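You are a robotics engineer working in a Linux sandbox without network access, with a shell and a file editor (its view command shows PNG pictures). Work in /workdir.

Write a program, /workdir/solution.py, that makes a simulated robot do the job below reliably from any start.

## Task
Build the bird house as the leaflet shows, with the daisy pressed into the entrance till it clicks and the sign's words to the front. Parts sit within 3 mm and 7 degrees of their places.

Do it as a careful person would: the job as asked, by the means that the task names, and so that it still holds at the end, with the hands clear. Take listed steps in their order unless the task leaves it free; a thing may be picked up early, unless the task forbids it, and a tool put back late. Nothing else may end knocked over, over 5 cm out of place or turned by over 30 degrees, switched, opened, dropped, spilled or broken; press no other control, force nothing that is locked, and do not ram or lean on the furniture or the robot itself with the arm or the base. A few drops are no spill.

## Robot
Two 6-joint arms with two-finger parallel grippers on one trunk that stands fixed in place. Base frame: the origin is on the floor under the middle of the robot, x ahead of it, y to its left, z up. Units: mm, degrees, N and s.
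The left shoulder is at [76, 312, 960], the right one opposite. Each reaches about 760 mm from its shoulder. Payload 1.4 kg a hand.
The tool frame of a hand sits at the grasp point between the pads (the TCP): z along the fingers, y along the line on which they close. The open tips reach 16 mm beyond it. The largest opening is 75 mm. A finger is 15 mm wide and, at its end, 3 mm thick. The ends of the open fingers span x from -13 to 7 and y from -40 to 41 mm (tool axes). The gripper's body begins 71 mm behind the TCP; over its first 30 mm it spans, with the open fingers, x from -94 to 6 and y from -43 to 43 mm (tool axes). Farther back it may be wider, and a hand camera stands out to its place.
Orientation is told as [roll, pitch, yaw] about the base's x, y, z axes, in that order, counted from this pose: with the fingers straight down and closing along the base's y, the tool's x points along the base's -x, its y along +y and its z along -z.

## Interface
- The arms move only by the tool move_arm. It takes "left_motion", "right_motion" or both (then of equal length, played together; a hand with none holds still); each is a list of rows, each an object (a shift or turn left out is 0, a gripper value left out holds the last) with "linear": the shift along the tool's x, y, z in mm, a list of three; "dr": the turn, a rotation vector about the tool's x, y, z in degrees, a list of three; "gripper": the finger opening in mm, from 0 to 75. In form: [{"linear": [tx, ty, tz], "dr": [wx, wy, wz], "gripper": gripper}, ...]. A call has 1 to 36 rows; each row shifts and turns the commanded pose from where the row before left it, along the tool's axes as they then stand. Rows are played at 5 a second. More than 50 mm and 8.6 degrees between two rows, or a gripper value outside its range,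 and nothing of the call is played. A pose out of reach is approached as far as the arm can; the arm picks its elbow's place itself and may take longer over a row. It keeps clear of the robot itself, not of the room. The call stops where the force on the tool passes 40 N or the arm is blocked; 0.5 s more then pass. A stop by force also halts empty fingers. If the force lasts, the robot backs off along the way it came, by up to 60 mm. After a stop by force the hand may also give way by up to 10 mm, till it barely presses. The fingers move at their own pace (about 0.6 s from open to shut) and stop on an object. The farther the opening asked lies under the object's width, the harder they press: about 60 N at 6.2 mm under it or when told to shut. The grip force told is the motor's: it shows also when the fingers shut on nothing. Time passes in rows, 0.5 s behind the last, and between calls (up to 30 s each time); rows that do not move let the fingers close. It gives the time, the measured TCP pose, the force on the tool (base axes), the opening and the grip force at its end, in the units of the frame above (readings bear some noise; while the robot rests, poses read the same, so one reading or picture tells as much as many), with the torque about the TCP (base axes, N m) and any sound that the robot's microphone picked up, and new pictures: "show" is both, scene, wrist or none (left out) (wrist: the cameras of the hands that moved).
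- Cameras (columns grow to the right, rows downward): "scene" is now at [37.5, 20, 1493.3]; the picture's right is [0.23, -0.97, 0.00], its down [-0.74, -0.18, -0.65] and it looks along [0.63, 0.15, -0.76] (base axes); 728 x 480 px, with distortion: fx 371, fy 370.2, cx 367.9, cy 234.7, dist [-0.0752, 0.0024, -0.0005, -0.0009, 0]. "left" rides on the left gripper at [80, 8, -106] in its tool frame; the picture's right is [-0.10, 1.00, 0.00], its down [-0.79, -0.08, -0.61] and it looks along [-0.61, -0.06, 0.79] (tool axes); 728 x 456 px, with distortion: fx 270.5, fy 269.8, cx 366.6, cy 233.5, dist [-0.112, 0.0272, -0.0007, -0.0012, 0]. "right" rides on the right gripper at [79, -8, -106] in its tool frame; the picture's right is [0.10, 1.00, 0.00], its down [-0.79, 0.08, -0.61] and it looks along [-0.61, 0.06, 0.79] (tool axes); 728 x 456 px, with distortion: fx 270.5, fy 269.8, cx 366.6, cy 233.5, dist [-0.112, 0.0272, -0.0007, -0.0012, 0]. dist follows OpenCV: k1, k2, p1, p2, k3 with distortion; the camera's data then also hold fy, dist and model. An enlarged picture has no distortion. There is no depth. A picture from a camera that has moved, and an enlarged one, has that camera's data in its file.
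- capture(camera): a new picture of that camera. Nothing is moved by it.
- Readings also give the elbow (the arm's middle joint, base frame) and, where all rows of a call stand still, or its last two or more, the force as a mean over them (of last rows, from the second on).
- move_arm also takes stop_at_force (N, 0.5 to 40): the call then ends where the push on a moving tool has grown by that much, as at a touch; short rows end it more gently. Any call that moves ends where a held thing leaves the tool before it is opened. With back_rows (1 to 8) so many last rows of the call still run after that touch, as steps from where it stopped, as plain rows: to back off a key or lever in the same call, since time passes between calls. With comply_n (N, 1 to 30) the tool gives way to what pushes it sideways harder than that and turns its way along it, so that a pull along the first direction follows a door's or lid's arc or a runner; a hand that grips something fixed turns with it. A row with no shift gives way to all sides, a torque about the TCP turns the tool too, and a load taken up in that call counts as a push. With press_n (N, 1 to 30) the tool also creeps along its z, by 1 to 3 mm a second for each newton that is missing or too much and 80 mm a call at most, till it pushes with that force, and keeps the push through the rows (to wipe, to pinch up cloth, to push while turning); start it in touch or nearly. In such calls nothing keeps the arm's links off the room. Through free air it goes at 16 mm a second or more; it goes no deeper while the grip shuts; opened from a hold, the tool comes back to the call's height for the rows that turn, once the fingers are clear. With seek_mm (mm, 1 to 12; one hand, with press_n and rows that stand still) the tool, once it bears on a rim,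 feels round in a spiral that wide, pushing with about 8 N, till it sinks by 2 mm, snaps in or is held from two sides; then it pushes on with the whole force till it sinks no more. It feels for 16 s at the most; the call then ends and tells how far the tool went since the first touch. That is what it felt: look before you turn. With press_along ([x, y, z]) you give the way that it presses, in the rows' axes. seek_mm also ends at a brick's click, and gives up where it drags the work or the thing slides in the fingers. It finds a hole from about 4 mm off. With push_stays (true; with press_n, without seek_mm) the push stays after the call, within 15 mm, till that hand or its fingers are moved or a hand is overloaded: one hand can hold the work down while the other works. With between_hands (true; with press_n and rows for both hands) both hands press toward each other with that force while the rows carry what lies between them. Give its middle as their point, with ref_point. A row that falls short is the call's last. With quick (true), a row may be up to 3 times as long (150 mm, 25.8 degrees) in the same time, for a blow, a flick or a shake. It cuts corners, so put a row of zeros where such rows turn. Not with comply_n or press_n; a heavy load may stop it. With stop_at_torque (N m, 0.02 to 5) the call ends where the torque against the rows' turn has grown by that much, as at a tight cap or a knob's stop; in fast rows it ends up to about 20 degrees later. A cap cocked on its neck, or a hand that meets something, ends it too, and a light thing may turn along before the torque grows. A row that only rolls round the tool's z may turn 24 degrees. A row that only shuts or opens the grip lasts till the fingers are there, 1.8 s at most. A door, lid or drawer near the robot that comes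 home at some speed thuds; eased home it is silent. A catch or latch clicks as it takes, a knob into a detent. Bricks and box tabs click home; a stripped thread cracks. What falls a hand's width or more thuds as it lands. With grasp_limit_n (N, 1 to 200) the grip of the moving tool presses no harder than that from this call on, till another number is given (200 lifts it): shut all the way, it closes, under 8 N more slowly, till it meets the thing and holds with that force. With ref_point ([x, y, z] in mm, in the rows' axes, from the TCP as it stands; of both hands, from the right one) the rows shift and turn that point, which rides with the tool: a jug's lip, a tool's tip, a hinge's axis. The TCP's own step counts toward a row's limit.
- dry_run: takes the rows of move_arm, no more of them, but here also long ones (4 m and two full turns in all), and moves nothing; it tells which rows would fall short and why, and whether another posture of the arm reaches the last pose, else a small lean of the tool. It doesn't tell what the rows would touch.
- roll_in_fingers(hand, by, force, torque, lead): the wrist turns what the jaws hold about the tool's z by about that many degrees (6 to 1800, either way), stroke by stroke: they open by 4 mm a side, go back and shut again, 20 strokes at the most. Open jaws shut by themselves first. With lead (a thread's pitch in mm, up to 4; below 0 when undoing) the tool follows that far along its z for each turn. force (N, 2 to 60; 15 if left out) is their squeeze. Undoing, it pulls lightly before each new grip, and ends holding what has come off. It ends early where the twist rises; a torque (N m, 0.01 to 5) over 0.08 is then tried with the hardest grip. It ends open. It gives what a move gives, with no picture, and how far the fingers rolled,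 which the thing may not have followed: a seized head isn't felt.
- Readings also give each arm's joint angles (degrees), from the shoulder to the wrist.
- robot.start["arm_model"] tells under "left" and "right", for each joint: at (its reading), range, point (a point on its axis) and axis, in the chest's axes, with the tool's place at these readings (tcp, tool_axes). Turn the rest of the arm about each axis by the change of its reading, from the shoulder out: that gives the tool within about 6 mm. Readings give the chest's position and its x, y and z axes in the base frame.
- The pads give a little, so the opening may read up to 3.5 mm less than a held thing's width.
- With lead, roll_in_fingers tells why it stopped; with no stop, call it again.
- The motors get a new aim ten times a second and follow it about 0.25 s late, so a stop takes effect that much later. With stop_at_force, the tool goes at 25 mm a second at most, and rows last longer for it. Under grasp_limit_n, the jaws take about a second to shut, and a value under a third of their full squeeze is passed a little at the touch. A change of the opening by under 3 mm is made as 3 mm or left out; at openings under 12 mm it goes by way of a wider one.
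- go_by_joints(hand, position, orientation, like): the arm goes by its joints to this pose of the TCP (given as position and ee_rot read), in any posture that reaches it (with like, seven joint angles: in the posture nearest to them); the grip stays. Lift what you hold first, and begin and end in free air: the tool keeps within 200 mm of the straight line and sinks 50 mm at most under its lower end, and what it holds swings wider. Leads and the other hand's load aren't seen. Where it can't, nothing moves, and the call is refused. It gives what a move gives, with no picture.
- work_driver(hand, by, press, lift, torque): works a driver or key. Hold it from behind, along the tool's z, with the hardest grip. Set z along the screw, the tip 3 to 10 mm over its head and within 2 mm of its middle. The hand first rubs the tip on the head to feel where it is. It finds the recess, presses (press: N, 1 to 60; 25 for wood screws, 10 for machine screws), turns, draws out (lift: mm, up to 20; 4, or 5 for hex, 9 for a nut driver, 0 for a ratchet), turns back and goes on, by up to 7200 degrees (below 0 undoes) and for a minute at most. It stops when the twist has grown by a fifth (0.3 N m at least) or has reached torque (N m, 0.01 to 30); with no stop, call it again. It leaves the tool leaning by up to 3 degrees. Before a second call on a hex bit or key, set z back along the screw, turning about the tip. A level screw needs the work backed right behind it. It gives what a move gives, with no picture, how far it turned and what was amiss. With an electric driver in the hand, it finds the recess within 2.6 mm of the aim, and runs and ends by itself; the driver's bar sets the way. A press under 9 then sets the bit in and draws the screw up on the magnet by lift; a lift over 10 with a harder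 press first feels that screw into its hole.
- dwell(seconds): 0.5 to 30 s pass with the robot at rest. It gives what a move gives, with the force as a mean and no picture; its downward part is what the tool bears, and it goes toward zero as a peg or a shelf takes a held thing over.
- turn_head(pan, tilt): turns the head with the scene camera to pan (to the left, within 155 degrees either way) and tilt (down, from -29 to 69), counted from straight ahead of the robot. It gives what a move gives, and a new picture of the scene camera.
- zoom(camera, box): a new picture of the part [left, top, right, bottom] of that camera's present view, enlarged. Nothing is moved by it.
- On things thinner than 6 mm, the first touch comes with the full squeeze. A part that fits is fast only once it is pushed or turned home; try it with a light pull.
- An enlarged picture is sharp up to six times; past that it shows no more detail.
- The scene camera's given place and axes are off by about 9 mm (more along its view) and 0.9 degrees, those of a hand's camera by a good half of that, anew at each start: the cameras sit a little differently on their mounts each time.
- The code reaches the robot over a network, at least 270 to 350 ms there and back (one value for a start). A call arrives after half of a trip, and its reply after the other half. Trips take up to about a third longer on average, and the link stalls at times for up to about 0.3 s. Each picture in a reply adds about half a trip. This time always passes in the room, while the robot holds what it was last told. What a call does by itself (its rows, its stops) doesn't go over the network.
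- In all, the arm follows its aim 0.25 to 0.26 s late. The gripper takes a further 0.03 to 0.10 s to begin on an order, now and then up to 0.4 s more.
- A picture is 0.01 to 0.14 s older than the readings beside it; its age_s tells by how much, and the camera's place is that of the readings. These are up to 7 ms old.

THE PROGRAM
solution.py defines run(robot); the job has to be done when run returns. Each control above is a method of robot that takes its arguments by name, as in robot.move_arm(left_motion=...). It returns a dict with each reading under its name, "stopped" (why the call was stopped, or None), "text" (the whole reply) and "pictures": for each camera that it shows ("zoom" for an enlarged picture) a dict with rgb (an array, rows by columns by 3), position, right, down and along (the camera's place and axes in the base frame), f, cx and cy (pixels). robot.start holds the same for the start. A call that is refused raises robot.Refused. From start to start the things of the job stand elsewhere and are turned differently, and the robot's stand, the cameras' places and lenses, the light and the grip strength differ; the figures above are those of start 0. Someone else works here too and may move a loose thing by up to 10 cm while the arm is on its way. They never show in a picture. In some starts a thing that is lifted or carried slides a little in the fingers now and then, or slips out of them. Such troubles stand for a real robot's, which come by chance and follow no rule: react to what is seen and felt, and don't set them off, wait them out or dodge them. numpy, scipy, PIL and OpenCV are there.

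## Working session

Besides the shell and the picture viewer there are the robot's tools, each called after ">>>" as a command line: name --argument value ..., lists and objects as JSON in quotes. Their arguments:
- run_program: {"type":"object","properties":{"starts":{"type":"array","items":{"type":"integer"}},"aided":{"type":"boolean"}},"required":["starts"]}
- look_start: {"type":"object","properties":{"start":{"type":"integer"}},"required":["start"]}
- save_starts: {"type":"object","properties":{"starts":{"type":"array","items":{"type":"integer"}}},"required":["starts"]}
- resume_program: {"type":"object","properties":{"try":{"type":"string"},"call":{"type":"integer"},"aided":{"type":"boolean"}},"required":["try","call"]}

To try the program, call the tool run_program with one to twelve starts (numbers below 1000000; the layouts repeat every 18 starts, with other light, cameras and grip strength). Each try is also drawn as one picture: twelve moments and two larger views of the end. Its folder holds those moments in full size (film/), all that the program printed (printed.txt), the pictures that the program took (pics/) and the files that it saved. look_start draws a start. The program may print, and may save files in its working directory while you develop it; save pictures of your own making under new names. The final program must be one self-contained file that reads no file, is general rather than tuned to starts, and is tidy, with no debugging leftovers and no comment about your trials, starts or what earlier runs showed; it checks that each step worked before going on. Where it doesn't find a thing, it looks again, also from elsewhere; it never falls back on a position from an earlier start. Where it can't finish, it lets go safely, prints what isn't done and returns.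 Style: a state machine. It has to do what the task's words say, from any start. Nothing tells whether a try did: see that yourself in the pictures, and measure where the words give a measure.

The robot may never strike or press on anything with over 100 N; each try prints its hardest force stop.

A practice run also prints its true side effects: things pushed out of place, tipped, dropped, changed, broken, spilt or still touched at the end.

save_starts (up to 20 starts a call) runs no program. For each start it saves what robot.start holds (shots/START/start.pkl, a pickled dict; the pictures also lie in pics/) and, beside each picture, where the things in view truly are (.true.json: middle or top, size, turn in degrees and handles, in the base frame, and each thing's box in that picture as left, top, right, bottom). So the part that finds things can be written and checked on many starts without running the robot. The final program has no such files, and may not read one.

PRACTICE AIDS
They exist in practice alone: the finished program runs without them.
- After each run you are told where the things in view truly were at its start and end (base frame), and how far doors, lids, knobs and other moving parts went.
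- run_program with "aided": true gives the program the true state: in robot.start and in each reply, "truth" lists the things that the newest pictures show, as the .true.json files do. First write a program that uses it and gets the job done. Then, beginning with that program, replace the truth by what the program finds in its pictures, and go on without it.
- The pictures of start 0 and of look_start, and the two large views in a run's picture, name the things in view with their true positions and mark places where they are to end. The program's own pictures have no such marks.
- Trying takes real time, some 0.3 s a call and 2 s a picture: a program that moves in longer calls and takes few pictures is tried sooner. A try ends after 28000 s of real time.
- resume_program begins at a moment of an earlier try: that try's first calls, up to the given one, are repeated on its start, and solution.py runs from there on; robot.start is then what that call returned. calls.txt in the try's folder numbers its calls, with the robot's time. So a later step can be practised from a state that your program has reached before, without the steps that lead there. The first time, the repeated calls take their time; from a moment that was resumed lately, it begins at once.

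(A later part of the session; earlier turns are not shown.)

```bash
cd /workdir && cat src/h_job.py && cat mk.sh && cat st.sh
```

```text
# ---------------------------------------------------------------- the job

PATIENCE = 24  # surveys and setbacks in a row that bring the house no further
GRACE = 6  # so many more serve to put a held part away


class Job:
    """The state machine: each state is a method that gives the next one."""

    def __init__(self, robot):
        self.link = Link(robot)
        self.scene = Scene(self.link)
        self.hands = [Hand(self.link, name, self.scene) for name in ("left", "right")]
        for hand, other in zip(self.hands, self.hands[::-1]):
            hand.other = other
        self.unready = list(self.hands)
        self.part = self.plan = self.steadying = self.righting = self.base = None
        self.fruitless, self.fewest_open, self.leeway, self.roof_lifts = 0, len(STEPS), 1.0, 0

    def run(self, state):
        while state:
            try:
                state = state()
            except Trouble as trouble:
                print(f"Setback: {trouble}.")
                self.fruitless += 1
                state = self.recover if self.fruitless < PATIENCE + GRACE else self.give_up

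    @property
    def holder(self):
        return next((hand for hand in self.hands if hand.part), None)

    def survey(self):
        self.fruitless, self.plan = self.fruitless + 1, None
        if self.fruitless > PATIENCE + (GRACE if self.holder else 0):
            return self.give_up
        for hand in self.hands:
            hand.park()
        self.scene.survey()
        return self.take_bearings if self.unready else self.choose

    def take_bearings(self):
        self.unready[0].take_bearings()
        self.unready.pop(0).park()
        self.scene.origin = np.mean([hand.errors[12:15] for hand in self.hands], 0)
        return self.take_bearings if self.unready else self.survey

    def choose(self):
        """Picks the next step of the leaflet, the part for it and the way to get it there."""
        scene, steps = self.scene, self.scene.open_steps()
        if len(steps) < self.fewest_open:
            self.fruitless, self.fewest_open = 0, len(steps)
        self.righting = None if self.holder or self.fruitless > PATIENCE / 2 else self.plan_righting()
        if self.righting:
            return self.set_right
        if not steps:
            return self.finish
        kind, held = STEPS[steps[0]].kind, self.holder and [self.holder.part]
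        if held and (held[0].kind is not kind or self.holder.setbacks > 2 or self.fruitless > PATIENCE):
            return self.stow
        can_shove = scene.astray() > 1 and not held and len(steps) < len(STEPS)
        if can_shove and steps[0] <= 4 and scene.astray() > self.leeway:
            return self.turn_plate
        goal = scene.slot(steps[0])
        if len(steps) == len(STEPS):
            goal = min(map(scene.slot, (2, 3)), key=lambda place: norm(place.pose[:3, 3] - self.hands[0].shoulder))
        parts = held or sorted((part for part in scene.standing() if part.kind is kind and part.step is None),
                               key=lambda part: norm(part.pose[:3, 3] - scene.bases["plate"][:3, 3]))
        if not parts:
            return self.lift_roof if self.plan_lift() else self.search
        for planner in (self.plan_direct, self.plan_by_socket, self.plan_by_rest):
            for self.part in parts:
                self.plan = planner(self.part, goal)
                if self.plan:
                    return self.steady if held else self.pick
        if can_shove:
            return self.turn_plate
        if held:
            return self.stow
        if self.plan_lift():
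            return self.lift_roof
        raise Trouble(f"the {kind.name} cannot be brought to its place")

    def plan_lift(self):
        """Plans to take up the loose roof if it may hide a part or be in a hand's way. Gives the plan; or None."""
        scene, roof = self.scene, self.scene.parts[ROOF_STEP]
        if (roof.pose is None or scene.open_steps()[0] >= ROOF_STEP or self.roof_lifts > 2
                or ROOF.distance(roof.pose, scene.busy_spots()).min() > 120):
            return None
        here = Place(scene, "right", inv(scene.bases["right"]) @ roof.pose, 0)
        self.part, self.plan = roof, self.plan_direct(roof, here)
        return self.plan

    def lift_roof(self):
        """The survey then shows what was under the roof, so that it can be stowed clear of that."""
        self.roof_lifts += 1
        self.plan.arm.take(self.part, self.plan)
        return self.survey

    def search(self):
        """Looks with the hands' cameras for parts that the head's camera does not show."""
        for hand in self.hands:
            hand.look_around()
            hand.park()
        return self.survey

    def stow(self):
        """Gets rid of a held part that cannot go to its place now."""
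        hand = self.holder
        self.part, room = hand.part, hand.room()
        stops = self.scene.rests(self.part) + (self.scene.holders(self.part.kind) if hand.setbacks < 5 else [])
        self.plan = min((direct_plan([hand], self.part, stop, room) for stop in stops), key=cost_of, default=None)
        if self.plan and hand.setbacks < 7:
            return self.carry
        hand.put_down()
        return self.survey

    def plan_direct(self, part, goal):
        hands = sorted(self.hands, key=lambda hand: norm(hand.shoulder - part.pose[:3, 3]))
        if part.kind is not A_DAISY:
            return direct_plan(hands, part, goal, hands[0].room(part))
        gable = self.scene.built(goal.guides[0])
        for hand in hands:
            helper = hand.other
            found = ways(helper, gable.kind, STEADYING, self.scene.pose_of(gable), Z, helper.room(gable), PICK_PLAY)
            for grasp in sorted(found, key=lambda grasp: grasp.cost + found[grasp].cost)[:3]:
                balls = arm_balls(helper, helper.solve([found[grasp].part @ grasp.hand])[0], hand_balls(12))[0]
                if plan := direct_plan([hand], part, goal, Room(self.scene.obstacles(part), balls)):
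                    self.steadying = gable, grasp, found[grasp]
                    return plan
        return None

    def plan_by_socket(self, part, goal):
        return detour_plan(self.hands, part, goal, self.scene.sockets(part, goal), self.hands[0].room(part))

    def plan_by_rest(self, part, goal):
        stops = self.scene.sockets(part, goal) + self.scene.rests(part)
        return detour_plan(self.hands, part, goal, stops, self.hands[0].room(part))

    def plan_righting(self):
        """A hand, and how it can set right a built-in part that is askew; or None."""
        for part, motion in self.scene.askew(min(1.4 + 0.25 * self.fruitless, TOLERANCE)):
            pose = self.scene.pose_of(part)
            options = [(grasp.cost + way.cost, hand, part, grasp, way, motion) for hand in self.hands for grasp, way
                       in ways(hand, part.kind, RIGHTING[part.kind], pose, Z, hand.room(part), PICK_PLAY).items()]
            if options:
                return min(options, key=lambda option: option[0])[1:]
        return None

    def set_right(self):
        hand, *how = self.righting
        hand.set_right(*how)
        return self.survey

    @property
    def two_handed(self):
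        return self.part.kind is A_DAISY and self.plan.goal.step is not None

    def turn_plate(self):
        scene = self.scene
        if scene.astray() < 4:
            self.leeway += 0.4
        strokes = [(stroke, hand, handle) for handle in map(scene.built, range(8)) if handle
                   for hand in self.hands if (stroke := hand.stroke(handle, scene.way_home()))]
        if not strokes:
            raise Trouble("the plate cannot be turned")
        stroke, hand, handle = min(strokes, key=lambda option: option[0][0])
        hand.shove(handle, *stroke[1:])
        return self.survey

    def pick(self):
        self.plan.arm.take(self.part, self.plan)
        return self.steady

    def steady(self):
        """The other hand takes hold of the gable into which the daisy is pressed."""
        if self.two_handed:
            self.plan.arm.other.grasp(*self.steadying)
        return self.carry

    def carry(self):
        self.base = self.plan.arm.carry(self.plan)
        return self.insert

    def insert(self):
        hand = self.plan.arm
        if not self.plan.goal.sink:
            hand.lay_down(self.plan, self.base)
        elif self.two_handed:
            hand.press_home(hand.enter(self.plan, self.base))
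            return self.release_both
        else:
            hand.push_home(hand.enter(self.plan, self.base), self.plan.goal.sink)
        return self.release

    def release(self):
        self.plan.arm.let_go(self.plan.grasp, self.plan.place)
        return self.check

    def release_both(self):
        """The click has told that the daisy is fast in the gable."""
        hand, goal = self.plan.arm, self.plan.goal
        hand.part, self.part.held, self.part.step, self.part.seat = None, False, goal.step, goal.slot
        hand.let_go(self.plan.grasp, self.plan.place)
        hand.other.let_go(*self.steadying[1:], PICK_PLAY)
        return self.survey

    def check(self):
        """Looks, from a second place if need be, whether the part sits as it should."""
        hand, part, goal = self.plan.arm, self.part, self.plan.goal
        seat = hand.sight_seat(part, self.plan)
        if seat is None or not seated(part.kind, goal.slot, seat):
            hand.step_back()
            seat = hand.sight_seat(part, self.plan)
        if seat is None:
            raise Trouble(f"the {part.kind.name} is not to be seen in its place")
        self.scene.settle(part, goal, seat)
        if part.step != goal.step:
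            raise Trouble(f"the {part.kind.name} does not sit right")
        return self.survey

    def recover(self):
        if self.holder:
            self.holder.setbacks += 1
            self.holder.taken_by.cost += 1.0
        elif self.plan:
            self.plan.grasp.cost += 1.5
        for hand in sorted(self.hands, key=lambda hand: not hand.part):
            hand.back_off()
        return self.survey

    def finish(self):
        undone = [STEPS[step].kind.name for step in self.scene.open_steps()]
        undone += [f"setting the {part.kind.name} straight" for part, _ in self.scene.askew(TOLERANCE)]
        print(f"Not done: {', '.join(undone)}." if undone else "The bird house is built.")

    def give_up(self):
        for hand in self.hands:
            for action in (hand.back_off, hand.park, *[hand.put_down, hand.park] * bool(hand.part)):
                try:
                    action()
                except Trouble as trouble:
                    print(f"While letting go: {trouble}.")
        return self.finish


def run(robot):
    job = Job(robot)
    job.run(job.survey)
#!/bin/bash
# dev build: [-r run call] [experiment files]   (-r embeds the job's state at that call, for resume_program)
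cd /workdir; : > /tmp/resume.py
if [ "$1" = -r ]; then python - $2 $3 > /tmp/resume.py <<'P'
import sys,pickle,base64
S=pickle.load(open(f'runs/{sys.argv[1]}/states.pkl','rb'))[0];k=[k for k in S if k[0]==int(sys.argv[2])][0]
print(f'CALL0={k[0]}\nRESUME=({k[1]!r},{base64.b64encode(S[k])!r})');print(k,file=sys.stderr)
P
shift 3; fi
cat src/*.py dev/probe.py /tmp/resume.py "$@" dev/spy.py > solution.py; python -m py_compile solution.py
#!/bin/bash
# st.sh RUNPREFIX : states of each start in short
for d in runs/$1*; do echo "== $d: $(grep -E '^# (pick|turn_plate|set_right|Setback|search|stow|give_up|DROP)' $d/spy.txt | sed 's/# //; s/pick //; s/ None//; s/side //; s/ gable//' | tr '\n' ';')"; grep -o "^[0-9]* .*stopped=stopped[^{]*" $d/spy.txt | sed 's/ move_arm.*stopped=/ /'; grep "heard" $d/spy.txt | sed -E "s/^([0-9]+).*'heard': '([^']*)'.*/\1:\2/" | tr '\n' ' '; echo; done
```

```bash
cd /workdir && ./mk.sh && grep -c "" solution.py && grep -n "ex_slide\|SLIDE" solution.py | head
```

```text
2624
```

>>> run_program --starts '[282,273,271,286,300,291]'

```text
start 282: the program ran to its end; ended at 1484 s after 764 calls; force stops 0; side effects: none; picture: runs/050_start282/film.png
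truly, at the start (base frame, mm): lawn plate middle [350.0, 42.0, 758.0], turned -82.0 degrees; corner post middle [223.0, 446.0, 812.0], turned -88.0 degrees; corner post middle [226.0, 376.0, 812.0], turned -88.0 degrees; corner post middle [228.0, 306.0, 812.0], turned -88.0 degrees; corner post middle [231.0, 236.0, 812.0], turned -88.0 degrees; side wall middle [315.0, 409.0, 806.0], turned -88.0 degrees; side wall middle [319.0, 279.0, 806.0], turned -88.0 degrees; plain gable middle [425.0, 413.0, 833.0], turned -88.0 degrees; entrance gable middle [429.0, 283.0, 833.0], turned -88.0 degrees; pitched roof middle [418.0, -203.0, 802.0], turned -89.0 degrees; picket fence middle [227.0, -168.0, 782.0], turned -89.0 degrees; picket fence middle [230.0, -268.0, 782.0], turned -89.0 degrees; garden sign middle [312.0, -346.0, 800.0], turned -89.0 degrees; wooden bird middle [468.0, -333.0, 778.0], turned -167.0 degrees; daisy ring middle [260.0, -373.0, 768.0], turned -1.0 degrees; roof board middle [339.0, -250.0, 759.0], turned -89.0 degrees
truly, at the end (base frame, mm): lawn plate middle [428.0, 23.0, 758.0], turned -90.0 degrees; corner post middle [408.0, -19.0, 811.0], turned 180.0 degrees; corner post middle [408.0, 65.0, 811.0], turned -88.0 degrees; entrance gable middle [408.0, 22.0, 843.0], turned -90.0 degrees; pitched roof middle [448.0, 23.0, 900.0], turned -89.0 degrees; picket fence middle [360.0, 83.0, 780.0], turned -90.0 degrees; picket fence middle [359.0, -37.0, 780.0], turned -90.0 degrees; garden sign middle [382.0, 96.0, 798.0], turned -90.0 degrees; wooden bird middle [448.0, 25.0, 957.0], turned -88.0 degrees; daisy ring middle [402.0, 22.0, 850.0], turned 90.0 degrees; art brush middle [190.0, -540.0, 755.0], turned -90.0 degrees; gel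 swatch tile middle [290.0, -540.0, 751.0], turned -90.0 degrees; gel swatch tile middle [290.0, -450.0, 751.0], turned -90.0 degrees; gel pot lid middle [300.0, -680.0, 783.0], turned -90.0 degrees; thirty second key middle [457.0, -509.0, 849.0], slid to -0.0 (shut 0.0, open 2.0); sixty second key middle [457.0, -539.0, 849.0], slid to -0.0 (shut 0.0, open 2.0)
truly, parts that move: thirty second key slides from 0 (shut) to 2 (open) mm: -0 at the start, -0 to -0 on the way, -0 at the end; sixty second key slides from 0 (shut) to 2 (open) mm: -0 at the start, -0 to -0 on the way, -0 at the end; glue nozzle turns from 0 (shut) to 120 (open) degrees: 120 at the start, 120 to 120 on the way, 120 at the end
The bird house is built.
cpu 189.069745529 calls 764 t 1481.5

start 273: the program ran to its end; ended at 1461 s after 790 calls; force stops 0; side effects: none; picture: runs/050_start273/film.png
truly, at the start (base frame, mm): lawn plate middle [331.0, 16.0, 758.0], turned -99.0 degrees; corner post middle [224.0, 416.0, 812.0], turned -92.0 degrees; corner post middle [221.0, 346.0, 812.0], turned -92.0 degrees; corner post middle [218.0, 276.0, 812.0], turned -92.0 degrees; corner post middle [216.0, 206.0, 812.0], turned -92.0 degrees; side wall middle [312.0, 372.0, 806.0], turned -92.0 degrees; side wall middle [307.0, 242.0, 806.0], turned -92.0 degrees; plain gable middle [422.0, 368.0, 833.0], turned -92.0 degrees; entrance gable middle [417.0, 238.0, 833.0], turned -92.0 degrees; pitched roof middle [436.0, -233.0, 802.0], turned -96.0 degrees; picket fence middle [252.0, -172.0, 782.0], turned -96.0 degrees; picket fence middle [241.0, -271.0, 782.0], turned -96.0 degrees; garden sign middle [311.0, -360.0, 800.0], turned -96.0 degrees; wooden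 bird middle [425.0, -376.0, 779.0], turned -96.0 degrees; daisy ring middle [325.0, -214.0, 768.0], turned 32.0 degrees; roof board middle [352.0, -269.0, 759.0], turned -96.0 degrees
truly, at the end (base frame, mm): lawn plate middle [427.0, 28.0, 758.0], turned -90.0 degrees; corner post middle [406.0, -13.0, 811.0], turned 178.0 degrees; corner post middle [407.0, 71.0, 811.0], turned -89.0 degrees; entrance gable middle [407.0, 29.0, 843.0], turned -91.0 degrees; pitched roof middle [449.0, 29.0, 900.0], turned -90.0 degrees; picket fence middle [359.0, 89.0, 780.0], turned -91.0 degrees; picket fence middle [358.0, -31.0, 780.0], turned -90.0 degrees; garden sign middle [381.0, 102.0, 798.0], turned -91.0 degrees; wooden bird middle [449.0, 30.0, 957.0], turned -90.0 degrees; daisy ring middle [402.0, 29.0, 850.0], turned -91.0 degrees; art brush middle [190.0, -590.0, 755.0], turned -90.0 degrees; gel swatch tile middle [290.0, -500.0, 751.0], turned -90.0 degrees; gel swatch tile middle [290.0, -590.0, 751.0], turned -90.0 degrees; thirty second key middle [457.0, -559.0, 849.0], slid to -0.0 (shut 0.0, open 2.0); sixty second key middle [457.0, -589.0, 849.0], slid to -0.0 (shut 0.0, open 2.0); gel pot lid middle [300.0, -730.0, 783.0], turned -90.0 degrees
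truly, parts that move: thirty second key slides from 0 (shut) to 2 (open) mm: -0 at the start, -0 to -0 on the way, -0 at the end; sixty second key slides from 0 (shut) to 2 (open) mm: -0 at the start, -0 to -0 on the way, -0 at the end
The bird house is built.
cpu 142.995113533 calls 790 t 1459.0

start 271: the program ran to its end; ended at 1509 s after 799 calls; force stops 0; side effects: none; picture: runs/050_start271/film.png
truly, at the start (base frame, mm): lawn plate middle [385.0, 25.0, 758.0], turned -6.0 degrees; corner post middle [282.0, 452.0, 812.0], turned -88.0 degrees; corner post middle [285.0, 382.0, 812.0], turned -88.0 degrees; corner post middle [287.0, 312.0, 812.0], turned -88.0 degrees; corner post middle [290.0, 242.0, 812.0], turned -88.0 degrees; side wall middle [373.0, 415.0, 806.0], turned -88.0 degrees; side wall middle [379.0, 285.0, 806.0], turned -88.0 degrees; plain gable middle [483.0, 420.0, 833.0], turned -88.0 degrees; entrance gable middle [488.0, 290.0, 833.0], turned -88.0 degrees; pitched roof middle [490.0, -195.0, 802.0], turned -89.0 degrees; picket fence middle [299.0, -159.0, 782.0], turned -89.0 degrees; picket fence middle [302.0, -259.0, 782.0], turned -89.0 degrees; garden sign middle [383.0, -337.0, 800.0], turned -89.0 degrees; wooden bird middle [458.0, -357.0, 763.0], turned 107.0 degrees; daisy ring middle [386.0, -142.0, 768.0], turned -2.0 degrees; wall board middle [396.0, 351.0, 763.0], turned -88.0 degrees
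truly, at the end (base frame, mm): lawn plate middle [435.0, 23.0, 758.0], turned -92.0 degrees; corner post middle [413.0, -18.0, 811.0], turned 176.0 degrees; corner post middle [416.0, 65.0, 811.0], turned 178.0 degrees; entrance gable middle [415.0, 24.0, 843.0], turned -92.0 degrees; pitched roof middle [456.0, 22.0, 900.0], turned -92.0 degrees; picket fence middle [369.0, 85.0, 780.0], turned -91.0 degrees; picket fence middle [365.0, -35.0, 780.0], turned -92.0 degrees; garden sign middle [391.0, 97.0, 798.0], turned -93.0 degrees; wooden bird middle [456.0, 24.0, 957.0], turned -92.0 degrees; daisy ring middle [409.0, 24.0, 850.0], turned -92.0 degrees; art brush middle [240.0, -540.0, 755.0], turned -90.0 degrees; gel swatch tile middle [340.0, -540.0, 751.0], turned -90.0 degrees; gel swatch tile middle [340.0, -450.0, 751.0], turned -90.0 degrees; gel pot lid middle [350.0, -680.0, 783.0], turned -90.0 degrees; gel pot middle [350.0, -680.0, 768.0], turned -90.0 degrees; sixty second key middle [507.0, -539.0, 849.0], slid to -0.0 (shut 0.0, open 2.0)
truly, parts that move: thirty second key slides from 0 (shut) to 2 (open) mm: -0 at the start, -0 to -0 on the way, -0 at the end; sixty second key slides from 0 (shut) to 2 (open) mm: -0 at the start, -0 to -0 on the way, -0 at the end
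Setback: the fingers are stopped short of the entrance gable.
   at call 448
Setback: the bird is not where it was.
   at call 714
The bird house is built.
cpu 180.037384889 calls 799 t 1507.1

start 286: the program ran to its end; ended at 1412 s after 731 calls; force stops 0; side effects: none; picture: runs/050_start286/film.png
truly, at the start (base frame, mm): lawn plate middle [418.0, -63.0, 758.0], turned 5.0 degrees; corner post middle [289.0, 336.0, 812.0], turned -93.0 degrees; corner post middle [286.0, 266.0, 812.0], turned -93.0 degrees; corner post middle [282.0, 196.0, 812.0], turned -93.0 degrees; corner post middle [279.0, 126.0, 812.0], turned -93.0 degrees; side wall middle [377.0, 292.0, 806.0], turned -93.0 degrees; side wall middle [371.0, 162.0, 806.0], turned -93.0 degrees; plain gable middle [487.0, 286.0, 833.0], turned -93.0 degrees; entrance gable middle [481.0, 156.0, 833.0], turned -93.0 degrees; pitched roof middle [462.0, -291.0, 802.0], turned -94.0 degrees; picket fence middle [275.0, -239.0, 782.0], turned -94.0 degrees; picket fence middle [268.0, -339.0, 782.0], turned -94.0 degrees; garden sign middle [343.0, -424.0, 800.0], turned -94.0 degrees; wooden bird middle [521.0, -451.0, 778.0], turned -134.0 degrees; daisy ring middle [326.0, -338.0, 768.0], turned -20.0 degrees; roof board middle [379.0, -331.0, 759.0], turned -94.0 degrees
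truly, at the end (base frame, mm): lawn plate middle [438.0, -29.0, 758.0], turned -92.0 degrees; corner post middle [416.0, -70.0, 811.0], turned 176.0 degrees; corner post middle [504.0, 11.0, 811.0], turned -3.0 degrees; corner post middle [420.0, 14.0, 811.0], turned -180.0 degrees; plain gable middle [502.0, -31.0, 843.0], turned -93.0 degrees; entrance gable middle [418.0, -28.0, 843.0], turned -93.0 degrees; pitched roof middle [459.0, -29.0, 900.0], turned -92.0 degrees; picket fence middle [373.0, 34.0, 780.0], turned -93.0 degrees; picket fence middle [368.0, -86.0, 780.0], turned 87.0 degrees; garden sign middle [395.0, 46.0, 798.0], turned -92.0 degrees; wooden bird middle [459.0, -28.0, 957.0], turned -92.0 degrees; daisy ring middle [413.0, -28.0, 850.0], turned -92.0 degrees; art brush middle [240.0, -640.0, 755.0], turned -90.0 degrees; gel swatch tile middle [340.0, -550.0, 751.0], turned -90.0 degrees; gel swatch tile middle [340.0, -640.0, 751.0], turned -90.0 degrees; blue t-shirt middle [321.0, 743.0, 782.0], its own corners (two of the hem, then the upper outer ends) [[325.0, 664.0, 751.0], [317.0, 736.0, 751.0], [419.0, 792.0, 751.0], [244.0, 688.0, 751.0]], the middle of its top edge [343.0, 827.0, 755.0], 21% lying open
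truly, parts that move: thirty second key slides from 0 (shut) to 2 (open) mm: -0 at the start, -0 to -0 on the way, -0 at the end; sixty second key slides from 0 (shut) to 2 (open) mm: -0 at the start, -0 to -0 on the way, -0 at the end
The bird house is built.
cpu 161.382852073 calls 731 t 1410.3

start 300: the program ran to its end; ended at 1464 s after 721 calls; force stops 0; side effects: none; picture: runs/050_start300/film.png
truly, at the start (base frame, mm): lawn plate middle [350.0, 42.0, 758.0], turned -82.0 degrees; corner post middle [223.0, 446.0, 812.0], turned -88.0 degrees; corner post middle [226.0, 376.0, 812.0], turned -88.0 degrees; corner post middle [228.0, 306.0, 812.0], turned -88.0 degrees; corner post middle [231.0, 236.0, 812.0], turned -88.0 degrees; side wall middle [315.0, 409.0, 806.0], turned -88.0 degrees; side wall middle [319.0, 279.0, 806.0], turned -88.0 degrees; plain gable middle [425.0, 413.0, 833.0], turned -88.0 degrees; entrance gable middle [429.0, 283.0, 833.0], turned -88.0 degrees; pitched roof middle [418.0, -203.0, 802.0], turned -89.0 degrees; picket fence middle [227.0, -168.0, 782.0], turned -89.0 degrees; picket fence middle [230.0, -268.0, 782.0], turned -89.0 degrees; garden sign middle [312.0, -346.0, 800.0], turned -89.0 degrees; wooden bird middle [468.0, -333.0, 778.0], turned -167.0 degrees; daisy ring middle [260.0, -373.0, 768.0], turned -1.0 degrees; roof board middle [339.0, -250.0, 759.0], turned -89.0 degrees
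truly, at the end (base frame, mm): lawn plate middle [429.0, 17.0, 758.0], turned -91.0 degrees; corner post middle [408.0, -25.0, 811.0], turned 176.0 degrees; corner post middle [411.0, 60.0, 811.0], turned -91.0 degrees; entrance gable middle [410.0, 18.0, 843.0], turned -91.0 degrees; pitched roof middle [452.0, 17.0, 900.0], turned -91.0 degrees; picket fence middle [363.0, 78.0, 780.0], turned -91.0 degrees; picket fence middle [360.0, -42.0, 780.0], turned -91.0 degrees; garden sign middle [385.0, 91.0, 798.0], turned -91.0 degrees; wooden bird middle [452.0, 19.0, 957.0], turned -91.0 degrees; daisy ring middle [405.0, 18.0, 850.0], turned 89.0 degrees; art brush middle [190.0, -540.0, 755.0], turned -90.0 degrees; gel swatch tile middle [290.0, -540.0, 751.0], turned -90.0 degrees; gel swatch tile middle [290.0, -450.0, 751.0], turned -90.0 degrees; gel pot lid middle [300.0, -680.0, 783.0], turned -90.0 degrees; thirty second key middle [457.0, -509.0, 849.0], slid to -0.0 (shut 0.0, open 2.0); sixty second key middle [457.0, -539.0, 849.0], slid to -0.0 (shut 0.0, open 2.0)
truly, parts that move: thirty second key slides from 0 (shut) to 2 (open) mm: -0 at the start, -0 to -0 on the way, -0 at the end; sixty second key slides from 0 (shut) to 2 (open) mm: -0 at the start, -0 to -0 on the way, -0 at the end; glue nozzle turns from 0 (shut) to 120 (open) degrees: 120 at the start, 120 to 120 on the way, 120 at the end
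The bird house is built.
cpu 207.208033599 calls 721 t 1461.2

start 291: the program ran to its end; ended at 1718 s after 915 calls; force stops 0; side effects: none; picture: runs/050_start291/film.png
truly, at the start (base frame, mm): lawn plate middle [331.0, 16.0, 758.0], turned -99.0 degrees; corner post middle [224.0, 416.0, 812.0], turned -92.0 degrees; corner post middle [221.0, 346.0, 812.0], turned -92.0 degrees; corner post middle [218.0, 276.0, 812.0], turned -92.0 degrees; corner post middle [216.0, 206.0, 812.0], turned -92.0 degrees; side wall middle [312.0, 372.0, 806.0], turned -92.0 degrees; side wall middle [307.0, 242.0, 806.0], turned -92.0 degrees; plain gable middle [422.0, 368.0, 833.0], turned -92.0 degrees; entrance gable middle [417.0, 238.0, 833.0], turned -92.0 degrees; pitched roof middle [436.0, -233.0, 802.0], turned -96.0 degrees; picket fence middle [252.0, -172.0, 782.0], turned -96.0 degrees; picket fence middle [241.0, -271.0, 782.0], turned -96.0 degrees; garden sign middle [311.0, -360.0, 800.0], turned -96.0 degrees; wooden bird middle [425.0, -376.0, 779.0], turned -96.0 degrees; daisy ring middle [325.0, -214.0, 768.0], turned 32.0 degrees; roof board middle [352.0, -269.0, 759.0], turned -96.0 degrees
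truly, at the end (base frame, mm): lawn plate middle [426.0, 33.0, 758.0], turned -87.0 degrees; corner post middle [408.0, -10.0, 811.0], turned -179.0 degrees; corner post middle [488.0, 78.0, 811.0], turned -179.0 degrees; corner post middle [404.0, 74.0, 811.0], turned -85.0 degrees; plain gable middle [489.0, 36.0, 843.0], turned -88.0 degrees; entrance gable middle [406.0, 32.0, 843.0], turned -88.0 degrees; pitched roof middle [447.0, 34.0, 900.0], turned -87.0 degrees; picket fence middle [355.0, 90.0, 780.0], turned -88.0 degrees; picket fence middle [360.0, -30.0, 780.0], turned -87.0 degrees; garden sign middle [377.0, 104.0, 798.0], turned -87.0 degrees; wooden bird middle [447.0, 35.0, 957.0], turned -88.0 degrees; daisy ring middle [401.0, 32.0, 850.0], turned -88.0 degrees; art brush middle [190.0, -590.0, 755.0], turned -90.0 degrees; gel swatch tile middle [290.0, -500.0, 751.0], turned -90.0 degrees; gel swatch tile middle [290.0, -590.0, 751.0], turned -90.0 degrees; thirty second key middle [457.0, -559.0, 849.0], slid to -0.0 (shut 0.0, open 2.0)
truly, parts that move: thirty second key slides from 0 (shut) to 2 (open) mm: -0 at the start, -0 to -0 on the way, -0 at the end; sixty second key slides from 0 (shut) to 2 (open) mm: -0 at the start, -0 to -0 on the way, -0 at the end
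Setback: the side wall does not go in.
   at call 362
The bird house is built.
cpu 164.185937113 calls 915 t 1715.6
```

```bash
cd /workdir && ./st.sh 050 | cut -c1-900; ls runs/050_start286/film | head -20
```

```text
== runs/050_start271: post 3 L20/20;turn_plate post;post 0 L20/20;post 1 L20/20;post 2 L20/30;wall 4 L71/35;wall 5 L71/30;plain 6 L71/40;entrance 7 L71/30;daisy 8 R30/-20;Setback: the fingers are stopped short of the entrance.;sign 9 R48/50;fence R5/40;fence 10 R64/40;fence 11 R5/30;roof 12 R14/40;set_right roof;bird R53/-40;Setback: the bird is not where it was.;bird R53/-50;bird 13 R14/40;
485:snap 
== runs/050_start273: post 3 L20/20;turn_plate post;turn_plate post;post 0 R20/40;post 1 L20/20;post 2 L20/20;wall 4 L4/30;wall 5 L71/25;plain 6 L71/40;entrance 7 L71/30;daisy 8 R30/-20;sign 9 R6/20;fence R5/30;fence 10 L64/40;fence 11 R5/30;roof 12 R14/30;set_right roof;bird 13 R53/40;
503:snap 
== runs/050_start282: post 3 L20/20;turn_plate post;post 0 L20/20;post 1 L20/20;post 2 L20/20;wall 4 L4/30;wall 5 L71/20;plain 6 L71/30;entrance 7 L71/30;daisy 8 R30/-20;sign 9 R6/20;fence L5/10;fence 10 R64/40;fence R5/20;fence 11 L5/10;roof 12 R14/30;bird 13 R14/40;
466:snap 
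== runs/050_start286: post 3 L20/20;turn_plate post;post 0 R20/30;post 1 L20/20;post 2 L20/30;wall 4 R71/40;wall 5 L71/30;plain 6 L71/40;entrance 7 L71/40;daisy 8 R30/-20;sign 9 R6/10;fence R5/30;fence 10 L64/40;fence 11 R5/30;roof 12 R14/30;bird 13 R53/30;
457:snap 
== runs/050_start291: post 3 L20/20;turn_plate post;turn_plate post;post 0 R20/40;post 1 L20/20;post 2 L20/30;wall 4 L4/30;Setback: the wall does not go in.;wall 5 L71/25;plain 6 L71/40;entrance 7 L71/30;daisy 8 R30/-20;sign 9 R6/20;fence R5/30;fence 10 L64/40;fence 11 R5/30;roof 12 R14/30;bird 13 R53/40;
671:snap 
== runs/050_start300: post 3 L20/20;turn_plate post;post 0 L20/20;post 1 L20/20;post 2 L20/20;wall 4 L4/30;wall 5 L71/25;plain 6 L71/30;entrance 7 L71/30;daisy 8 R30/-20;sign 9 L6/60;fence L5/10;fence 10 R64/40;fence R5/20;fence 11 L5/10;roof 12 R14/30;bird 13 R14/40;
451:snap 
00_0s.png
01_48s.png
02_109s.png
03_205s.png
04_320s.png
05_453s.png
06_602s.png
07_689s.png
08_826s.png
09_1077s.png
10_1228s.png
11_1412s.png
```

View /workdir/runs/050_start286/film.png

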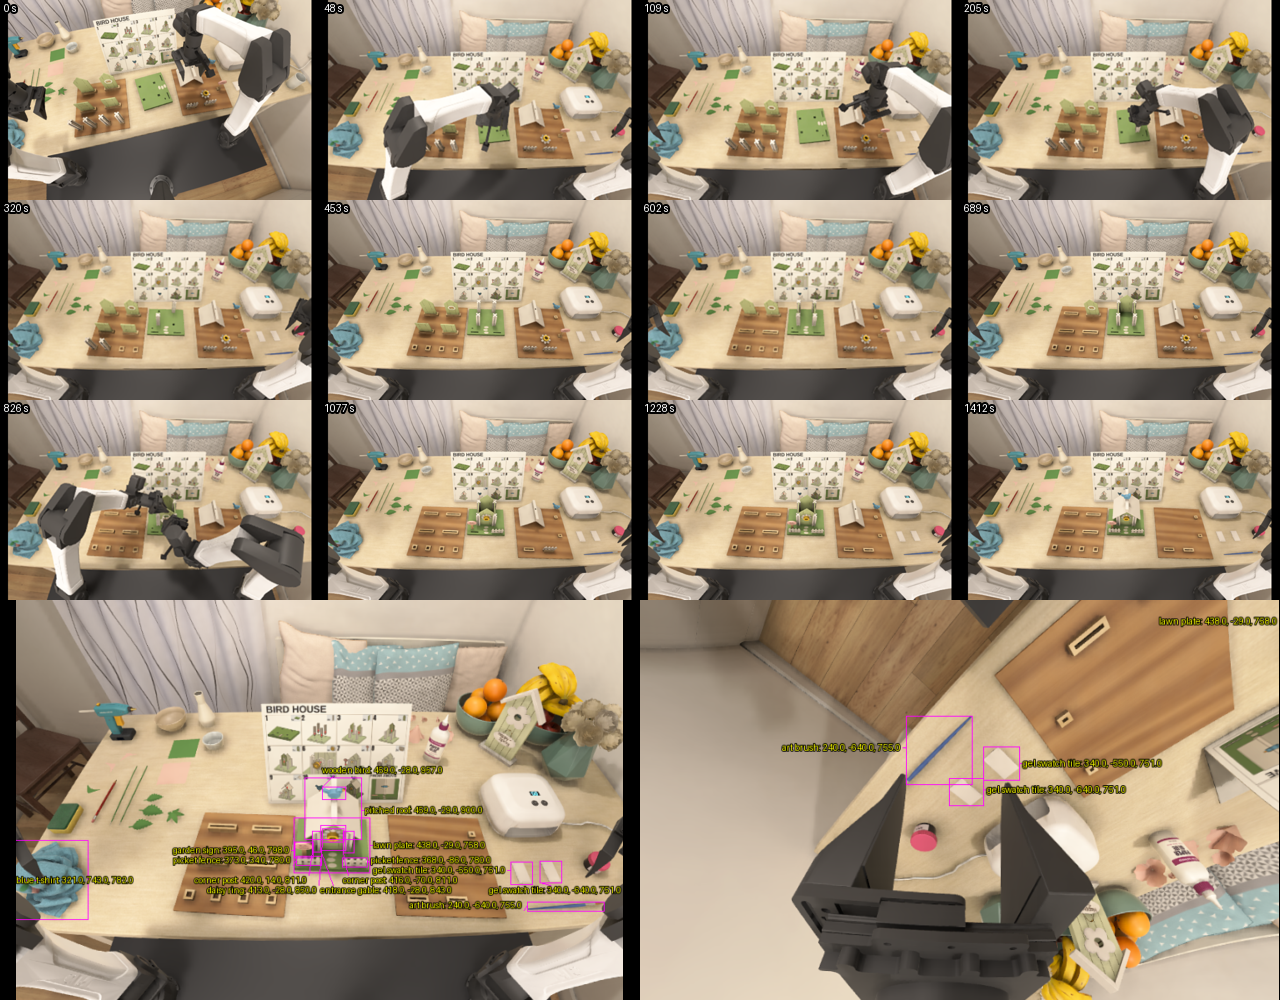

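```bash
cd /workdir && cp -r src bak/src_050 && cat dev/ex_slide.py && cat dev/t96.py && cat dev/t94.py | head -70 && cat dev/rp.py | head -80
```

```text
# dev only: takes parts off the planned grasp, as if they had slid, and records a head picture with each look
SL={'rng':None,'true':None,'job':None,'log':[],'share':0.4}
_take=Hand.take
def _slid_take(s,part,plan):
    if SL['rng'] is None: SL['rng']=np.random.default_rng(int(abs(s.link.robot.start['right_position'][0]*1000)))
    U=SL['rng'].uniform;g=plan.grasp;k=part.kind;thin=g.width<15
    p=SL['share']*(2 if g.width<8 else 0.5 if k is A_POST else 1)
    if U()>p or g.low or part.pose[2,2]<.9 or getattr(part,'slid',0)>1 or k is A_DAISY:
        _take(s,part,plan);SL['true']=s.hold;return
    part.slid=getattr(part,'slid',0)+1
    most={A_POST:24,A_WALL:12 if thin else 9,A_GABLE:8,AN_ENTRANCE:8,A_SIGN:12 if thin else 4,A_FENCE:13 if thin else 3,A_ROOF:10,A_BIRD:6 if thin else 2}[k]
    d,a=U(min(3,most/2),most),U(-9,9)*(U()<.6)*(.4 if k is A_ROOF else 1)
    hand=shift(0,0,d)@g.hand@shift(0,0,10)@turn(Y*a)@shift(0,0,-10)
    if s.solve([plan.pick.part@hand])[1][0]<3: _take(s,part,plan);SL['true']=s.hold;return
    g2=dataclasses.replace(g,hand=hand);note('SLIDE',k.name,round(d,1),round(a,1))
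    _take(s,part,plan._replace(grasp=g2));SL['true']=s.hold
    s.hold=s.first_hold=s.hold@hand@inv(g.hand);s.taken_by=g
Hand.take=_slid_take
_ji=Job.__init__
def _j(s,r): _ji(s,r);SL['job']=s
Job.__init__=_j
_sh=Hand.sight_held
def _held(s,views,*a):
    v=s.scene.close_view(s.part.kind.shape,s.pose@s.first_hold,25)
    save_state(SL['job'],'held');SL['log'].append((SPY._n,s.name,[w.call for w in views],v.pose,SL['true']))
    pickle.dump(SL['log'],open('held.pkl','wb'))
    try: _sh(s,views,*a)
    finally: note('  holderr',offset(inv(SL['true']),inv(s.hold)).round(1))
Hand.sight_held=_held
exec(open('/workdir/dev/t94.py').read().split("if __name__")[0])
import os
V={'now':variant('sight_held'),'z2':variant('sight_held',('depth, lean, lean, lean)','depth, lean, lean, 2)')),'xz':variant('sight_held',('depth, lean, lean, lean)','depth, 1.1, lean, 2)'))}
rows=[]
for d in sorted(sum((glob.glob('/workdir/runs/'+p+'*') for p in sys.argv[1:]),[])):
    run=d.split('/')[-1];R=Rec(run)
    for j,h,views,n in R.places():
        if h.part and h.part.kind in PANELS and h.taken_by.width>8:
            fh=h.first_hold;row=[];s=f'{run} {n} {h.part.kind.name[:5]}'
            for name,f in V.items():
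                h.first_hold=fh;LAST.clear()
                try: f(h,views)
                except Trouble as t: s+=' T'
                o=offset(inv(h.taken_by.hand),h.hold);sup=max(x.support for x in LAST);row.append(np.r_[o,sup]);s+=f' | {name} {sup:.2f} {o.round(1)}'
            h.first_hold=fh;rows.append((h.part.kind.name,row))
            if h.part.kind is not A_GABLE and np.abs(row[0]-row[1]).max()>.7: print(s,flush=True)
for kn in ('side wall','plain gable','entrance gable'):
    a=np.array([r for n,r in rows if n==kn]);print(kn,len(a))
    for i,name in enumerate(V): print('  ',name,'mean',a[:,i].mean(0),'sd',a[:,i].std(0))
exec(open('/workdir/dev/rp.py').read())
import inspect,textwrap
src=open('/workdir/src/g_hand.py').read()
def variant(name,*pairs):
    m=re.search(r'    def '+name+r'\(.*?\n\n    (def|#)',src,re.S).group(0);m=textwrap.dedent(m[:m.rindex('\n\n')])
    for a,b in pairs: assert a in m,a;m=m.replace(a,b)
    d={};exec(m,globals(),d);return d[name]
_l=locate;LAST=[]
def locate(*a,**k): r=_l(*a,**k);LAST.append(r);return r
if __name__=='__main__':
  V={'now':variant('sight_held'),'lean2':variant('sight_held',('(4, 0.7, 2 * depth, lean, 4, lean)','(4, 0.7, 2 * depth, max(lean,2), 4, max(lean,2))'),('0.75):','0.87):')),
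   'near2':variant('sight_held',('4 if kind.rolls else 0.8','4 if kind.rolls else 2'))}
  for run,lo,hi in [('047_start242',438,457),('038_start148',381,420),('039_start157',340,380),('042_start220',319,360),('042_start212',376,410),('038_start147',347,420),('042_start222',411,440),('042_start219',402,440)]:
    R=Rec(run)
    for j,h,views,n in R.places():
        if lo<n<hi and h.part.kind in PANELS:
            fh=h.first_hold;s=f'{run} {n} {h.part.kind.name[:5]}'
            for name,f in V.items():
                h.first_hold=fh;LAST.clear()
                try: f(h,views)
                except Trouble as t: s+=' T'
                s+=f' | {name} {max(x.support for x in LAST):.2f} {offset(inv(h.taken_by.hand),h.hold).round(1)}'
            h.first_hold=fh;print(s,flush=True)
# replay harness: job states with the recorded pictures and readings
exec(open('/workdir/dev/dv.py').read());exec(open('/workdir/dev/probe.py').read().split('_locate=')[0]);exec(open('/workdir/dev/st.py').read())
class Rec:
    def __init__(s,run):
        s.run=run;s.S,s.PL=states(run);s.lines={}
        s.notes={};n=0
        for l in open(f'/workdir/runs/{run}/spy.txt'):
            if l.startswith('#'): s.notes.setdefault(n,[]).append(l[1:].strip())
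            else: n=int(l.split()[0]);s.lines[n]=l
        fs=sorted(glob.glob(f'/workdir/runs/{run}/pics/*.png'),key=lambda p:int(p.split('/')[-1].split('_')[0]));fs=[f for f in fs if '/000_' not in f]
        ns=[n for n,l in s.lines.items() if l.split()[1] in ('capture','zoom','turn_head')]
        s.files=dict(zip(ns,fs[len(fs)-len(ns):]));s.keys=list(s.S)
    def job(s,key,n=None):
        j=state(s.S,key);link=type('L',(),{})();link.latest={}
        for o in (j,j.scene,*j.hands): o.link=link
        s.at(j,key[0] if n is None else n);return j
    def at(s,j,n):
        for h in j.hands:
            ps=[p for p in s.PL if p[1]==h.name and p[0]<=n]
            if not ps:
                if f'{h.name}_position' not in j.link.latest:
                    T=h.chain.forward(h.parking)[0][0]
                    j.link.latest.update({f'{h.name}_position':T[:3,3],f'{h.name}_ee_rot':Rotation.from_matrix((T@DOWN)[:3,:3]).as_euler('xyz',degrees=True),f'{h.name}_joint angles':np.insert(h.parking[0],2,0),f'{h.name}_finger_gap':75})
                continue
            p=ps[-1];gap=float(re.search(r'gap=([\d.]+)',s.lines[p[0]]).group(1))
            j.link.latest.update({f'{h.name}_position':p[3][:3,3],f'{h.name}_ee_rot':Rotation.from_matrix((p[3]@DOWN)[:3,:3]).as_euler('xyz',degrees=True),f'{h.name}_joint angles':np.insert(p[4],2,0),f'{h.name}_finger_gap':gap})
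    def view(s,hand,n):
        v=load(s.files[n]);v.pose=hand.pose@hand.mount;v.call=n;return v
    def places(s):
        """(job, hand, views, call) of every look at a held part and its place"""
        for k,key in enumerate(s.keys):
            if key[1] in('carry','insert'):
                end=s.keys[k+1][0] if k+1<len(s.keys) else 10**6
                ns=[n for n in range(key[0]+1,min(end,max(s.lines))+1) if n in s.files and n+1 in s.files and n-1 not in s.files]
                if ns: j=s.job(key)
                for n in ns:
                    s.at(j,n);h=j.plan.arm
                    yield j,h,[s.view(h,n),s.view(h,n+1)],n+1
RUNS=['028_start21','028_start25','028_start4','028_start44','028_start6','029_start11','029_start12','029_start21','029_start25','029_start4','029_start5']
def inspections(R):
    """(job before the survey with its new bases, the house's view, call)"""
    L=pickle.load(open(f'/workdir/runs/{R.run}/log.pkl','rb'))
    for k,key in enumerate(R.keys[:-1]):
        if key[1]=='survey' and R.keys[k+1][1]=='choose':
            j=R.job(key);after=state(R.S,R.keys[k+1])
            if not any(p.step is not None for p in j.scene.parts): continue
            j.scene.bases=after.scene.bases
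            for p,q in zip(j.scene.parts,after.scene.parts):
                if p.step is None: p.pose,p.step,p.seat=q.pose,q.step,q.seat
            es=[e for e in L if key[0]<e[0]<=R.keys[k+1][0] and e[6] is not None]
            if es:
                v=load(R.files[es[0][2][0][0]]);v.pose=es[0][2][0][1];yield j,v,es[0][0]
```

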